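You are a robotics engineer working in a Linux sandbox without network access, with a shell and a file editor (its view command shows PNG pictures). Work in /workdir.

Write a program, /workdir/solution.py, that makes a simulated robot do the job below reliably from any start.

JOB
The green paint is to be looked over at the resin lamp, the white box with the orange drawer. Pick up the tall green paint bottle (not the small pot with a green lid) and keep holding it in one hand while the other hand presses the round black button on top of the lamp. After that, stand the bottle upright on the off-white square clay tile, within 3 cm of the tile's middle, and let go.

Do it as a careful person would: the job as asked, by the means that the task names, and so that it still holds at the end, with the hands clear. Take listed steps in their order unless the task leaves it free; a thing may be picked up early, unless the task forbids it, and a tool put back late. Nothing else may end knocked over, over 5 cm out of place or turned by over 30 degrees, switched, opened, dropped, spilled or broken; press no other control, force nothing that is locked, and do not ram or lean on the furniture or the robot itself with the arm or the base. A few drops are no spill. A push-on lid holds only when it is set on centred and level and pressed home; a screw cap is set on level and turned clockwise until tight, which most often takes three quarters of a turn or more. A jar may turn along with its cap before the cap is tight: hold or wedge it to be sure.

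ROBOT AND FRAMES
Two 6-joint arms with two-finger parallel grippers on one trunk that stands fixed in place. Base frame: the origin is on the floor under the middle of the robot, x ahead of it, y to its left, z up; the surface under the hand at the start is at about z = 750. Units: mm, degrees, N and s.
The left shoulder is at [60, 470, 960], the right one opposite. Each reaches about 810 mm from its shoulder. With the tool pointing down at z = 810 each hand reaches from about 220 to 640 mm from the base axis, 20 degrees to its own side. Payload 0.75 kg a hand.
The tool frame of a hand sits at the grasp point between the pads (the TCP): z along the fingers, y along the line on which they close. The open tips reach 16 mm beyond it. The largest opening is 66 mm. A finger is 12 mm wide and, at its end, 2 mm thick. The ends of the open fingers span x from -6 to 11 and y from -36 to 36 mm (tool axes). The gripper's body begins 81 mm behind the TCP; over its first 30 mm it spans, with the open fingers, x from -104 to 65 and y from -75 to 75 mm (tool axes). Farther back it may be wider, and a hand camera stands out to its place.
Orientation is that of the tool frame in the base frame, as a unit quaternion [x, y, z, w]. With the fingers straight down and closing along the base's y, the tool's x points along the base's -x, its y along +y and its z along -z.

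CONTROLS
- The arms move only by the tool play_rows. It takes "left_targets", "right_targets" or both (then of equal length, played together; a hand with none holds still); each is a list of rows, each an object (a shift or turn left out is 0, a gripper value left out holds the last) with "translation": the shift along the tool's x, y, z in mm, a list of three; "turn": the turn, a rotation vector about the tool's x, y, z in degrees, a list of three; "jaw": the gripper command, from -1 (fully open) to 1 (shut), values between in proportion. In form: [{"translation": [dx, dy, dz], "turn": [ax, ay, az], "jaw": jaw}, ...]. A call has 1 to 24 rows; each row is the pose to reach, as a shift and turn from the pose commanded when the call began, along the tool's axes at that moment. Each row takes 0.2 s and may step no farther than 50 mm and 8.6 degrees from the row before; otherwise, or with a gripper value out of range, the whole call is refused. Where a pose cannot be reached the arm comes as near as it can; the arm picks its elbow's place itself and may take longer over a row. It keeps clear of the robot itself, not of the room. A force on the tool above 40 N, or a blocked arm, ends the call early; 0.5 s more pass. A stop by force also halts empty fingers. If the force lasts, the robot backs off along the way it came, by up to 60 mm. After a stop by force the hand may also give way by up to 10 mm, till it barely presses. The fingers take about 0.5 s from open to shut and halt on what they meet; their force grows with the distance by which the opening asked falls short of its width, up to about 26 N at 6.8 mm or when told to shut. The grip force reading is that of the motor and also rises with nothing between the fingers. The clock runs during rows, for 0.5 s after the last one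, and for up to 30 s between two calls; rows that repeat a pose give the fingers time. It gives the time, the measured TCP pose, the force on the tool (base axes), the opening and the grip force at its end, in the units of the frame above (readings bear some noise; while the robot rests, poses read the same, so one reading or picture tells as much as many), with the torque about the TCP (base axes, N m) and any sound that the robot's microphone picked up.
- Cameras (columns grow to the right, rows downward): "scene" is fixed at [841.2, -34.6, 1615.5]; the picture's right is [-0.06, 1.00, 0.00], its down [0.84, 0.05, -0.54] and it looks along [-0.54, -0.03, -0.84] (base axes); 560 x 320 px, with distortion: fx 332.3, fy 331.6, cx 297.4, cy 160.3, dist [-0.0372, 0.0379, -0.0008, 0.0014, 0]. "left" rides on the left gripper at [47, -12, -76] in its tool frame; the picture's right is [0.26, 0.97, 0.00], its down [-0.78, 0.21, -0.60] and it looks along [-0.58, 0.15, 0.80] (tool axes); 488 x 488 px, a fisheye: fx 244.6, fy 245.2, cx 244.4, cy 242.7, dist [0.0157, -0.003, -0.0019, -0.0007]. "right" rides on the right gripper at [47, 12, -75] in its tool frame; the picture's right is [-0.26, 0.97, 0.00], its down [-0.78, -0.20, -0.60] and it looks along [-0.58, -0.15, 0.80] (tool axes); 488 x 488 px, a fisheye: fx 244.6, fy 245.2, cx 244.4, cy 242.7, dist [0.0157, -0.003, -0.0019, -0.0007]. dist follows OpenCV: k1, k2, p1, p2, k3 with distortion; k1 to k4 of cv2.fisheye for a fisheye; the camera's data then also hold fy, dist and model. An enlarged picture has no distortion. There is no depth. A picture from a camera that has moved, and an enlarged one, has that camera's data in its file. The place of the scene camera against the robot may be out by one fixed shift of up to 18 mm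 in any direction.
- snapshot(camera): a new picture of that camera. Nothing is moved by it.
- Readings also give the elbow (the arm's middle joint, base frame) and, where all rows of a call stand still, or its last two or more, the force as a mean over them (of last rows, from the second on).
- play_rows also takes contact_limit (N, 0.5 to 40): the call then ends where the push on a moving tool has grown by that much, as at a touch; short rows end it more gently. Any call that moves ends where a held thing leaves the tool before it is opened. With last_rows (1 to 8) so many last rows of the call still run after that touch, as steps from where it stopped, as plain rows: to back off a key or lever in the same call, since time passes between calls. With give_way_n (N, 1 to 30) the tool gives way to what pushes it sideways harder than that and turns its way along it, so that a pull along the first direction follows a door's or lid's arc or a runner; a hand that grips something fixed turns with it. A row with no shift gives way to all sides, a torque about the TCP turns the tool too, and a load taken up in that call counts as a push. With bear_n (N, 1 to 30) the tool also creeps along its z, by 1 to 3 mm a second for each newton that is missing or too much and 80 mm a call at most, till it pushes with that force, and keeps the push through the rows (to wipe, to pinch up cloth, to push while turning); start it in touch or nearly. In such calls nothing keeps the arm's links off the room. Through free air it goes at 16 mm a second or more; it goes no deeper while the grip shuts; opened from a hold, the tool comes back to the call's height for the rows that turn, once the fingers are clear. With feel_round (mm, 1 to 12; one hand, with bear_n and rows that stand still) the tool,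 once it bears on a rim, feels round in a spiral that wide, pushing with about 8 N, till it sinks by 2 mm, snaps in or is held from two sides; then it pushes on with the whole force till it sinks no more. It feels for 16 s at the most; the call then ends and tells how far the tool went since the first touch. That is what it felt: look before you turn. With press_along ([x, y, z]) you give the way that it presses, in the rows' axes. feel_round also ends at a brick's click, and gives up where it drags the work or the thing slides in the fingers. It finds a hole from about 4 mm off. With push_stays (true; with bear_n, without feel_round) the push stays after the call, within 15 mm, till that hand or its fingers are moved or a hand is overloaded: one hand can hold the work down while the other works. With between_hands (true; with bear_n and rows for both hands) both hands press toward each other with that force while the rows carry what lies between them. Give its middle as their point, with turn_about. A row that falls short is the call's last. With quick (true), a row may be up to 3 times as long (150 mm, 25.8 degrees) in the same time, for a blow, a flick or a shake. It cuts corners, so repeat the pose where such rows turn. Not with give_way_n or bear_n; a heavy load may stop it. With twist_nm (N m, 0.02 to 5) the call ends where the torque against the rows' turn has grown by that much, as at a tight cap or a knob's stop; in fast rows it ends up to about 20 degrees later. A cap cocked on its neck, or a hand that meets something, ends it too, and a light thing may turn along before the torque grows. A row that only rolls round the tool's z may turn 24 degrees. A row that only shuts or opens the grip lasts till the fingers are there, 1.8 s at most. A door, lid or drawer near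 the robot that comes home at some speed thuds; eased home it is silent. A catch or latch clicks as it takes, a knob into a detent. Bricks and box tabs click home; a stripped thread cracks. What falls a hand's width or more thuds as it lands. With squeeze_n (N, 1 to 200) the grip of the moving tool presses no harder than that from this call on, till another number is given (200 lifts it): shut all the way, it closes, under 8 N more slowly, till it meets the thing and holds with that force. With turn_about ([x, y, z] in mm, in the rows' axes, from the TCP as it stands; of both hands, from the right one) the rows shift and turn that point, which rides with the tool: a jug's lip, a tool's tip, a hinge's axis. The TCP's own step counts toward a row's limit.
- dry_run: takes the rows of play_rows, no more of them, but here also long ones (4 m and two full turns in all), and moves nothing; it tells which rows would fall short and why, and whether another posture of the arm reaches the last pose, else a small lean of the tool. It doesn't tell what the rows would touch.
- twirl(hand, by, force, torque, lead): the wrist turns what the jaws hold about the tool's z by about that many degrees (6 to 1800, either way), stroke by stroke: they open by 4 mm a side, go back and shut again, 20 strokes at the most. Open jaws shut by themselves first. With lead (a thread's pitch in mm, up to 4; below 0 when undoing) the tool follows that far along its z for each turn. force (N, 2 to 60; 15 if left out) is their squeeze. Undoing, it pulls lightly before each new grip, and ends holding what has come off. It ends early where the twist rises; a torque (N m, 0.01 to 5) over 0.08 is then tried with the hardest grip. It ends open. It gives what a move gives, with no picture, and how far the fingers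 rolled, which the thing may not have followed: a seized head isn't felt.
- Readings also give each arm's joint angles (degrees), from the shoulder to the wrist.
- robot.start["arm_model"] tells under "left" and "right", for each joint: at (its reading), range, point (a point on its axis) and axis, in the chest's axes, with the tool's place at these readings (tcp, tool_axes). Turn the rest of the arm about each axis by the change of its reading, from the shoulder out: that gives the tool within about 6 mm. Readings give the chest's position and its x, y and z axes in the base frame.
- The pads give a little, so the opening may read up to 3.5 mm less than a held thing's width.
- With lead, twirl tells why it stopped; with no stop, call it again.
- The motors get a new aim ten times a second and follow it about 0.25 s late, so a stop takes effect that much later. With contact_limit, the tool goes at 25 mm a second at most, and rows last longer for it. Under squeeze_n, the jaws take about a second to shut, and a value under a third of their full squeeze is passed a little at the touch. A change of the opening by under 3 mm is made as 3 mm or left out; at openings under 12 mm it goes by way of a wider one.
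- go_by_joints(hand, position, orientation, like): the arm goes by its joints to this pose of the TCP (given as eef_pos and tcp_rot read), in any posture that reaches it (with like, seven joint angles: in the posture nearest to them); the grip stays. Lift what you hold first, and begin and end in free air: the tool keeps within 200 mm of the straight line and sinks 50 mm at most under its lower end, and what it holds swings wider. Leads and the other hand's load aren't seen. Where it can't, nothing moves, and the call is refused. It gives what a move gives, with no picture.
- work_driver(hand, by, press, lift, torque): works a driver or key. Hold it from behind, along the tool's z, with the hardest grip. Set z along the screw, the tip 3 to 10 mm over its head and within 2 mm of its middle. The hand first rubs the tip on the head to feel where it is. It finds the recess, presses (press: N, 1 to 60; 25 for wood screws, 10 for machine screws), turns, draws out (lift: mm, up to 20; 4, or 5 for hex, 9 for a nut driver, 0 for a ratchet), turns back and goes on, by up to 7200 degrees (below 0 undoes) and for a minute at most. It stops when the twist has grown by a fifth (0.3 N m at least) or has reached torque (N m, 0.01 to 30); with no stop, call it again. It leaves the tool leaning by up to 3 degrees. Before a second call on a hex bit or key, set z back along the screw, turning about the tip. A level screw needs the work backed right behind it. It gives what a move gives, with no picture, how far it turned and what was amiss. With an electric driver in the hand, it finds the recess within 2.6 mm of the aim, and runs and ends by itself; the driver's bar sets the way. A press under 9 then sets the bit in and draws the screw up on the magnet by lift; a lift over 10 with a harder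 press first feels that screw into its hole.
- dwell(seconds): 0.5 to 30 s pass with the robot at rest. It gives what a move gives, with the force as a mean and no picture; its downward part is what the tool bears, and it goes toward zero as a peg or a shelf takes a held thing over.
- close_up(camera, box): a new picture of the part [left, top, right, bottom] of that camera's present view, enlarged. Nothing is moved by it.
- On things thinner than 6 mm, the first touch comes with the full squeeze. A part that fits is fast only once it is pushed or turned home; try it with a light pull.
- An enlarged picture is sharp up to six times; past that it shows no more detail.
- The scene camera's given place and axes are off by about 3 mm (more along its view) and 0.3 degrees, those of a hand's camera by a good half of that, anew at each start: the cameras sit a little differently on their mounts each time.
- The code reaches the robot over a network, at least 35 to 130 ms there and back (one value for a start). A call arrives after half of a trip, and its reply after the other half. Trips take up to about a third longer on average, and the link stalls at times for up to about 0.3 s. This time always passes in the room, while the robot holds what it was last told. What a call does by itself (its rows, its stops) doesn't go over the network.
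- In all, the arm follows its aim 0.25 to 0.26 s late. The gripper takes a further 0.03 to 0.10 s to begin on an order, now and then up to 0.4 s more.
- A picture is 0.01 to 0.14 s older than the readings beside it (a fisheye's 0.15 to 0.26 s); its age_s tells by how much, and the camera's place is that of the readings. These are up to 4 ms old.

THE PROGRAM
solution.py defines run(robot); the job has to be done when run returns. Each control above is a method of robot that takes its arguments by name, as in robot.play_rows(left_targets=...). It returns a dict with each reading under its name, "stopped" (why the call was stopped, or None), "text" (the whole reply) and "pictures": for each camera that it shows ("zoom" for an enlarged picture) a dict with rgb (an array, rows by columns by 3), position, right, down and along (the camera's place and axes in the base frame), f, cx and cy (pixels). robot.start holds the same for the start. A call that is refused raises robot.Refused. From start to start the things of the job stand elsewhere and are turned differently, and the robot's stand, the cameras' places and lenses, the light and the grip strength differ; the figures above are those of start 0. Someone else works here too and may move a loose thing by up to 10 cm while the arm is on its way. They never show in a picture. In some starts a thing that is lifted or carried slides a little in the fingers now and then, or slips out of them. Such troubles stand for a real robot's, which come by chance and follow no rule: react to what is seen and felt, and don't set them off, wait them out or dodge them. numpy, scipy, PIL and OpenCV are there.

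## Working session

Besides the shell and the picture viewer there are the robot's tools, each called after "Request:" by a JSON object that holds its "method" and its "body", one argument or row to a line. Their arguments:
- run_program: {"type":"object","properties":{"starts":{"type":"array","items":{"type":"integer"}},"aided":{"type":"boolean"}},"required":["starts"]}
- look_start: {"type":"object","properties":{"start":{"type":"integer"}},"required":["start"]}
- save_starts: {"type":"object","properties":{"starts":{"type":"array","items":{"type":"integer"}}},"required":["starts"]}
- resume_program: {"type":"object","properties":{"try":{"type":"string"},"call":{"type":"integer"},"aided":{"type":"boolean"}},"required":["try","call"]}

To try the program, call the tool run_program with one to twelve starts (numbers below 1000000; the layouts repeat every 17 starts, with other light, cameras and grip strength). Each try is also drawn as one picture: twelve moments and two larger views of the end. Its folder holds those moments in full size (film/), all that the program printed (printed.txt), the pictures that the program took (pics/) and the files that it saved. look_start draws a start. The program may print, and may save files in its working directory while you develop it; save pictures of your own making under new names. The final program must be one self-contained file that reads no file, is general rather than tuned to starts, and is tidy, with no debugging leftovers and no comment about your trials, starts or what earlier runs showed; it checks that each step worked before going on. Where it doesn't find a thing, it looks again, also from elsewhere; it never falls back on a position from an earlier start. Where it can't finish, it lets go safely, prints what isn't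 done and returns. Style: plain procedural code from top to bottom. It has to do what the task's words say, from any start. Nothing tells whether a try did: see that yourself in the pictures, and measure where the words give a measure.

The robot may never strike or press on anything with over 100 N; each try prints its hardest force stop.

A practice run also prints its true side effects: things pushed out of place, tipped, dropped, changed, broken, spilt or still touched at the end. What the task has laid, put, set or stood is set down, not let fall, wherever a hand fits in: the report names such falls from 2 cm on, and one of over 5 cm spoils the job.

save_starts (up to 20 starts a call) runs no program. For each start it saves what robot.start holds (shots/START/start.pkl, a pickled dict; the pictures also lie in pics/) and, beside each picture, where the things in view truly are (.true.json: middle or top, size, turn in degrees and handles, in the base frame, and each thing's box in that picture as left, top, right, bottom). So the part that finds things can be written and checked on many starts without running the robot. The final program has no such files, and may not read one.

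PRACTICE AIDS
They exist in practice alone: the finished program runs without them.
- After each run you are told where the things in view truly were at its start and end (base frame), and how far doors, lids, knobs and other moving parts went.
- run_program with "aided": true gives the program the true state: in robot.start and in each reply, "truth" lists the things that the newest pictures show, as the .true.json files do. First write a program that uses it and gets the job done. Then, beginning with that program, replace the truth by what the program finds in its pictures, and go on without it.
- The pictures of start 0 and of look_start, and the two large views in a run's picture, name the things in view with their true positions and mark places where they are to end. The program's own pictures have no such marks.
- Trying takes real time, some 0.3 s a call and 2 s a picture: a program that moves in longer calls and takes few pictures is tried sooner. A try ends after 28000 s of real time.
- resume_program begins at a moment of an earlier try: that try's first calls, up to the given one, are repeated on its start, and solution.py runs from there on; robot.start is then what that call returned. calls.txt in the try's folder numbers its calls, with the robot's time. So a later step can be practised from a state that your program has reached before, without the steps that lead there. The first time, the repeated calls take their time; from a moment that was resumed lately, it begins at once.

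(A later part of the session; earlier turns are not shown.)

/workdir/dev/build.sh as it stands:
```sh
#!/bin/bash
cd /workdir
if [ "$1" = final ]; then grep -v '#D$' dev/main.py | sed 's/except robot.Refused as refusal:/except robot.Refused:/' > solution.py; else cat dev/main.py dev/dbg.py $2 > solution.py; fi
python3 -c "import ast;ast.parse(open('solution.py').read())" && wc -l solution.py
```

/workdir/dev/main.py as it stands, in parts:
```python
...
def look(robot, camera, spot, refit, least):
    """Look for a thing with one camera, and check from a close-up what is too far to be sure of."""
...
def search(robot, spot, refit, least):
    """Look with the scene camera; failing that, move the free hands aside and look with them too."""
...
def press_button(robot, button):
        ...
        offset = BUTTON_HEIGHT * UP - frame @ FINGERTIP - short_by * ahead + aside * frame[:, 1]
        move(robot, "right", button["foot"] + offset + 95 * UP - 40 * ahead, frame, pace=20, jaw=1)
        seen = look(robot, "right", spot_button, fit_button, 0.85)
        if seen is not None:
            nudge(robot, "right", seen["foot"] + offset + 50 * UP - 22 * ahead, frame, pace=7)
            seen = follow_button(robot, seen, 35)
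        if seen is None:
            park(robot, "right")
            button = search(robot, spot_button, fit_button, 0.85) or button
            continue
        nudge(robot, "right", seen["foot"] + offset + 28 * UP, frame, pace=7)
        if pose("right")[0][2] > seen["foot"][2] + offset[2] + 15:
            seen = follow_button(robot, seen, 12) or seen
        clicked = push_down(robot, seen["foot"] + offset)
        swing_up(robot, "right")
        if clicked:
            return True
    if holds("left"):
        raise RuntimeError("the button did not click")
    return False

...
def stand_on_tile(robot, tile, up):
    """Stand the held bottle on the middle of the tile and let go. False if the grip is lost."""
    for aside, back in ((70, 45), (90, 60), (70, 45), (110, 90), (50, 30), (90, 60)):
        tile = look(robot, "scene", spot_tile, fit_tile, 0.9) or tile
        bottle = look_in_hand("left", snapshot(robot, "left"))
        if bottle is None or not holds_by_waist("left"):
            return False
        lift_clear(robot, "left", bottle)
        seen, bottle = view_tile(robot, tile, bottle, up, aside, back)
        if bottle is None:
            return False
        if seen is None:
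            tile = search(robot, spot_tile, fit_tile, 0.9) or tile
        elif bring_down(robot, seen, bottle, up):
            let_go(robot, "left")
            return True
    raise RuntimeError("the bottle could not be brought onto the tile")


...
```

Request:
{"method": "run_program", "body": {
  "starts": [202,206],
  "aided": true
}}

```text
start 202: the program ran to its end; ended at 56 s after 59 calls; force stops 0; side effects: stock2 green is still touched; picture: runs/023_start202/film.png
truly, at the start (base frame, mm): acrylic paint bottle middle [340.0, -193.0, 799.0], turned -14.0 degrees; resin lamp button middle [685.0, -180.0, 843.0], slid to -0.0 (shut 0.0, open 2.0); dry clay tile middle [239.0, -75.0, 754.0], turned 126.0 degrees; lid middle [340.0, -193.0, 846.0], turned -14.0 degrees; clay disc middle [511.0, 20.0, 754.0], turned -90.0 degrees; clay disc middle [510.0, 90.0, 754.0], turned -90.0 degrees; rinsing cup middle [575.0, -28.0, 788.0], turned -90.0 degrees; clay roller crank middle [616.0, -493.0, 874.0], turned to 0.0 degrees (shut 0.0, open 360.0); back roller middle [644.0, -445.0, 855.0], turned to 0.0 degrees (shut 0.0, open 360.0); pink polymer clay slab middle [510.0, -270.0, 754.0], turned -84.0 degrees; yellow clay ball middle [616.0, 50.0, 763.0]; sponge middle [635.0, -265.0, 766.0]; green paint pot lid middle [699.0, 69.0, 779.0], turned -90.0 degrees; green paint pot middle [699.0, 69.0, 765.0], turned -90.0 degrees; red paint pot lid middle [688.0, 192.0, 779.0], turned -90.0 degrees; resin pot lid middle [722.0, 9.0, 779.0], turned -90.0 degrees
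truly, at the end (base frame, mm): acrylic paint bottle middle [343.0, -196.0, 913.0], turned -14.0 degrees; resin lamp button middle [685.0, -180.0, 843.0], slid to -0.0 (shut 0.0, open 2.0); dry clay tile middle [239.0, -75.0, 754.0], turned 126.0 degrees; lid middle [342.0, -196.0, 960.0], turned -14.0 degrees; pink polymer clay slab middle [510.0, -270.0, 754.0], turned -84.0 degrees; rinsing cup middle [575.0, -28.0, 788.0], turned -90.0 degrees; clay disc middle [511.0, 20.0, 754.0], turned -90.0 degrees; sponge middle [635.0, -265.0, 766.0]; clay roller crank middle [616.0, -493.0, 874.0], turned to 0.0 degrees (shut 0.0, open 360.0); clay disc middle [510.0, 90.0, 754.0], turned -90.0 degrees; resin lamp drawer middle [683.0, -130.0, 774.0], slid to 0.0 (shut 0.0, open 100.0); back roller middle [644.0, -445.0, 855.0], turned to 0.0 degrees (shut 0.0, open 360.0); yellow clay ball middle [616.0, 50.0, 763.0]; resin lamp middle [720.0, -130.0, 795.0], turned -90.0 degrees
truly, parts that move: resin lamp button slides from 0 (shut) to 2 (open) mm: -0 at the start, -0 to 1.5 on the way, -0 at the end; clay roller crank turns from 0 (shut) to 360 (open) degrees: 0 at the start, 0 to 0 on the way, 0 at the end; back roller turns from 0 (shut) to 360 (open) degrees: 0 at the start, 0 to 0 on the way, 0 at the end; resin lamp drawer slides from 0 (shut) to 100 (open) mm: 0 at the start, 0 to 0 on the way, 0 at the end
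Gave up: stop
 
Not done: standing the bottle on the tile

start 206: the program ran to its end; ended at 83 s after 85 calls; force stops 0; side effects: stock2 green is still touched; picture: runs/023_start206/film.png
truly, at the start (base frame, mm): acrylic paint bottle middle [267.0, -155.0, 799.0], turned -82.0 degrees; resin lamp button middle [685.0, -180.0, 843.0], slid to -0.0 (shut 0.0, open 2.0); dry clay tile middle [236.0, -72.0, 754.0], turned 167.0 degrees; lid middle [267.0, -155.0, 846.0], turned -82.0 degrees; clay disc middle [511.0, 20.0, 754.0], turned -90.0 degrees; clay disc middle [510.0, 90.0, 754.0], turned -90.0 degrees; clay roller crank middle [616.0, -493.0, 874.0], turned to 0.0 degrees (shut 0.0, open 360.0); rinsing cup middle [575.0, -28.0, 788.0], turned -90.0 degrees; back roller middle [644.0, -445.0, 855.0], turned to 0.0 degrees (shut 0.0, open 360.0); yellow clay ball middle [616.0, 50.0, 763.0]; pink polymer clay slab middle [510.0, -270.0, 754.0], turned -84.0 degrees; green paint pot lid middle [699.0, 69.0, 779.0], turned -90.0 degrees; sponge middle [635.0, -265.0, 766.0]; green paint pot middle [699.0, 69.0, 765.0], turned -90.0 degrees; resin lamp drawer middle [683.0, -130.0, 774.0], slid to 0.0 (shut 0.0, open 100.0); resin pot lid middle [722.0, 9.0, 779.0], turned -90.0 degrees
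truly, at the end (base frame, mm): acrylic paint bottle middle [266.0, -157.0, 918.0], turned -83.0 degrees; resin lamp button middle [687.0, -180.0, 843.0], slid to -0.0 (shut 0.0, open 2.0); dry clay tile middle [236.0, -72.0, 754.0], turned 167.0 degrees; lid middle [265.0, -156.0, 965.0], turned -83.0 degrees; pink polymer clay slab middle [510.0, -270.0, 754.0], turned -84.0 degrees; clay disc middle [511.0, 20.0, 754.0], turned -90.0 degrees; clay roller crank middle [616.0, -493.0, 874.0], turned to 0.0 degrees (shut 0.0, open 360.0); rinsing cup middle [575.0, -28.0, 788.0], turned -90.0 degrees; clay disc middle [510.0, 90.0, 754.0], turned -90.0 degrees; sponge middle [635.0, -265.0, 766.0]; yellow clay ball middle [616.0, 50.0, 763.0]; resin lamp drawer middle [684.0, -130.0, 774.0], slid to 0.0 (shut 0.0, open 100.0)
truly, parts that move: resin lamp button slides from 0 (shut) to 2 (open) mm: -0 at the start, -0 to 1.5 on the way, -0 at the end; clay roller crank turns from 0 (shut) to 360 (open) degrees: 0 at the start, 0 to 0 on the way, 0 at the end; back roller turns from 0 (shut) to 360 (open) degrees: 0 at the start, 0 to 0 on the way, 0 at the end; resin lamp drawer slides from 0 (shut) to 100 (open) mm: 0 at the start, 0 to 0 on the way, 0 at the end; pink booklet cover turns from 0 (shut) to 178 (open) degrees: -0 at the start, -0 to -0 on the way, -0 at the end
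Gave up: stop
 
Not done: standing the bottle on the tile
```

```bash
cd /workdir && for s in 202 206; do grep -A60 '^press_button' runs/023_start$s/log.txt | grep -v guess | sed 's/, .handles.*now.:/ now/; s/, .shut_open.*//' | cut -c1-190; echo; done
```

```text
press_button>move r 30.0 [ 625.3 -214.9  957.8] lag [ 1.3  2.9 -0.7] F [-19  -8   0] w 30.4 J [24 29 76  0 32  0] 
      truth [{'centre': [685.0, -180.0, 843.0] now -0.0
press_button>nudge r 32.9 [ 655.7 -191.3  909.4] lag [ 0.2  2.4 -1.4] F [-22 -11   0] w 30.4 J [25 40 68 -1 29  1] 
      truth [{'centre': [685.0, -180.0, 843.0] now -0.0
    button [ 682.1 -177.7  838.4] axis [1.  0.5] 0.96 1.0 tool [26.   1.7 72.4]
press_button>nudge r 34.7 [ 671.5 -181.4  888.4] lag [ 0.7  1.5 -1.2] F [-23 -12   0] w 30.4 J [25 45 62 -1 29  2] 
      truth [{'centre': [685.0, -180.0, 843.0] now -0.0
    button [ 681.4 -177.6  839.1] axis [1.3 0.9] 0.95 1.0 tool [25.5 -0.5 43.5]
press_button>push_down r 35.8 [ 672.  -181.3  885. ] lag [ 0.1  0.9 -3.8] F [-10  -6   4] w 30.4 J [25 46 62 -1 29  2] 
      truth [{'centre': [685.0, -180.0, 843.0] now -0.0
press_button>push_down r 36.8 [ 672.4 -181.2  880. ] lag [-0.7  0.2 -4.8] F [-11  -5   2] w 30.4 J [25 46 62 -1 29  2] 
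      truth [{'centre': [685.0, -180.0, 843.0] now -0.0
press_button>push_down r 37.8 [ 672.1 -181.2  877.7] lag [-1.2 -0.4 -6.5] F [5 3 5] w 30.4 J [25 46 62 -1 28  2] 
      truth [{'centre': [685.0, -180.0, 843.0] now -0.0
press_button>push_down r 38.9 [ 672.  -181.4  872.8] lag [-1.6 -0.9 -5.6] F [6 3 6] w 30.4 J [25 46 62 -1 28  2] 
      truth [{'centre': [685.0, -180.0, 843.0] now -0.0
press_button>push_down r 39.9 [ 671.6 -181.6  870.7] lag [-1.7 -1.2 -7.5] F [5 2 5] w 30.4 J [25 46 63 -1 27  2] 
      truth [{'centre': [685.0, -180.0, 843.0] now -0.0
press_button>push_down r 40.9 [ 671.3 -181.5  866.9] lag [-1.6 -1.6 -7.7] F [4 2 5] w 30.4 J [25 47 63 -1 26  2] 
      truth [{'centre': [685.0, -180.0, 843.0] now -0.0
press_button>push_down r 41.9 [ 671.2 -181.7  863.5] lag [-1.5 -1.9 -8.3] F [3 2 6] w 30.4 J [25 47 63 -1 26  2] 
      truth [{'centre': [685.0, -180.0, 843.0] now -0.0
press_button>push_down r 42.9 [ 671.4 -181.8  861.9] lag [ -1.6  -2.1 -10.7] F [4 3 6] w 30.4 J [25 47 64 -1 25  2]  heard: click
      truth [{'centre': [685.0, -180.0, 842.0] now 0.6
click off target [0.1 0.3 0.7]
press_button>push_down r 44.5 [ 673.  -181.   860.1] lag [ -5.6  -4.  -21.9] F [ 8  4 13] w 30.4 J [25 47 65 -1 23  2] 
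      truth [{'centre': [685.0, -180.0, 841.0] now 1.5
press_button>swing_up r 46.7 [ 673.3 -181.6  900.4] lag [ 3.5  1.  32.3] F [ 0  0 -9] w 30.4 J [25 43 66 -1 23  1] 
      truth [{'centre': [685.0, -180.0, 843.0] now -0.0
park>rise>move r 48.1 [ 671.4 -182.5  938. ] lag [ 1.9  0.9 32. ] F [-2  0 -8] w 30.4 J [25 41 60 -1 33  1] 
      truth [{'centre': [685.0, -180.0, 843.0] now -0.0
rise>move>nudge r 49.6 [ 673.7 -180.5  969.3] lag [ 1.5 -0.2 32.7] F [-1  0 -9] w 30.4 J [25 39 59  0 34  1] 
      truth [{'centre': [685.0, -180.0, 843.0] now -0.0
park>travel>move r 53.8 [ 351.5 -419.1 1087. ] lag [-1.5 -0.9  3. ] F [10  2  2] w 30.4 J [  9 -18 104   0  84   0] 
Gave up: stop
rise>move l 54.9 [ 353.2 -192.6  878. ] lag [ 1.4 -2.5 32. ] F [  2  -4 -10] w 30.4 J [ 62  54  55  46  19 -51] 
rise>move>nudge l 56.2 [ 354.2 -196.   910.9] lag [ 1.8 -1.6 31.1] F [  6 -11  -7] w 30.4 J [ 62  52  54  47  20 -52] 
Not done: standing the bottle on the tile

press_button>move r 56.6 [ 635.8 -194.6  954.4] lag [1.3 2.7 2.2] F [-18  -8   0] w 31.4 J [25 31 77  0 24  0] 
      truth [{'centre': [685.0, -180.0, 843.0] now -0.0
press_button>nudge r 59.5 [ 653.7 -195.6  908.4] lag [ 2.7 -0.   1.8] F [-16  -7   2] w 31.4 J [24 37 75  2 18 -3] 
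      truth [{'centre': [685.0, -180.0, 843.0] now -0.0
    button [ 686.3 -184.5  838.9] axis [1.3 0.6] 0.95 1.0 tool [28.8 -4.1 71.9]
press_button>nudge r 61.8 [ 676.3 -190.1  890.8] lag [ 1.2  0.  -0.5] F [-23  -8   1] w 31.4 J [24 43 68  3 19 -4] 
      truth [{'centre': [685.0, -180.0, 843.0] now -0.0
    button [ 685.  -184.9  840.1] axis [1.9 0.4] 0.94 1.0 tool [31.3  0.9 41.2]
press_button>push_down r 63.2 [ 676.9 -190.3  890.3] lag [-1.5 -0.1 -6. ] F [5 3 6] w 31.4 J [24 43 68  3 18 -4] 
      truth [{'centre': [685.0, -180.0, 843.0] now -0.0
press_button>push_down r 64.4 [ 676.3 -190.7  882.8] lag [-3.3  0.2 -4.5] F [7 1 5] w 31.4 J [24 44 69  3 17 -4] 
      truth [{'centre': [685.0, -180.0, 843.0] now -0.0
press_button>push_down r 65.6 [ 672.9 -190.3  875.8] lag [-2.  -0.1 -3.5] F [6 1 5] w 31.4 J [24 44 71  4 16 -4] 
      truth [{'centre': [685.0, -180.0, 843.0] now -0.0
press_button>push_down r 66.8 [ 672.4 -190.5  873.3] lag [-1.1 -0.1 -5. ] F [5 2 5] w 31.4 J [24 44 71  4 15 -5] 
      truth [{'centre': [685.0, -180.0, 843.0] now -0.0
press_button>push_down r 68.0 [ 671.7 -190.5  866.7] lag [ 0.3 -0.1 -2.4] F [-7 -3  4] w 31.4 J [24 44 71  4 15 -5] 
      truth [{'centre': [685.0, -180.0, 843.0] now -0.0
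press_button>push_down r 69.2 [ 671.5 -190.8  860.9] lag [ 1.7  0.2 -0.6] F [-21  -8   5] w 31.4 J [24 45 71  5 15 -6]  heard: click
      truth [{'centre': [685.0, -180.0, 842.0] now 0.9
click off target [-1.9 -0.3 -0.8]
press_button>push_down r 71.0 [ 673.3 -190.4  860.1] lag [ -2.8  -1.5 -13.2] F [2 1 8] w 31.4 J [24 45 72  5 12 -6] 
      truth [{'centre': [687.0, -180.0, 841.0] now 1.5
press_button>swing_up r 73.3 [ 676.9 -190.   913.1] lag [ 2.   1.9 28.3] F [ 4  1 -8] w 31.4 J [24 40 72  6 13 -6] 
      truth [{'centre': [687.0, -180.0, 843.0] now -0.0
park>rise>move r 74.7 [ 674.9 -191.4  941.1] lag [ 2.   1.4 28.9] F [-3 -1 -9] w 31.4 J [24 38 69  3 21 -4] 
      truth [{'centre': [687.0, -180.0, 843.0] now -0.0
rise>move>nudge r 76.1 [ 678.8 -188.9  968.1] lag [ 0.1  0.3 30.8] F [-1  0 -7] w 31.4 J [24 37 67  4 21 -4] 
      truth [{'centre': [687.0, -180.0, 843.0] now -0.0
park>travel>move r 80.6 [ 351.2 -419.8 1088.9] lag [-1.2 -0.2  1.1] F [13  3  5] w 31.4 J [  9 -18 104   0  84   0] 
Gave up: stop
rise>move l 81.8 [ 262.1 -154.   883.8] lag [ 1.3 -4.4 26.2] F [  1  -3 -10] w 31.4 J [ 62  47  63  50  43 -73] 
rise>move>nudge l 83.1 [ 263.6 -159.3  910.8] lag [ 1.1 -3.5 25.4] F [  7 -14  -6] w 31.4 J [ 62  45  61  50  44 -72] 
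Not done: standing the bottle on the tile
```

```bash
cd /workdir && python3 - <<'EOF'
s=open('dev/main.py').read()
old='''        button = search(robot, spot_button, fit_button, 0.85)
        tile = search(robot, spot_tile, fit_tile, 0.9)
        if button is None or tile is None:
            raise RuntimeError("the button was not found" if button is None else "the tile was not found")
'''
new='''        button = search(robot, spot_button, fit_button, 0.85)
        if button is None:
            raise RuntimeError("the button was not found")
        tile = search(robot, spot_tile, fit_tile, 0.9)    # if the bottle hides it, it is sought again later
'''
assert old in s
s=s.replace(old,new)
old='''        tile = look(robot, "scene", spot_tile, fit_tile, 0.9) or tile
'''
new='''        tile = look(robot, "scene", spot_tile, fit_tile, 0.9) or tile or search(robot, spot_tile, fit_tile, 0.9)
        if tile is None:
            raise RuntimeError("the tile was not found")
'''
assert old in s
s=s.replace(old,new)
open('dev/main.py','w').write(s)
EOF
dev/build.sh final; awk 'length>120' solution.py | wc -l
```

```text
838 solution.py
0
```

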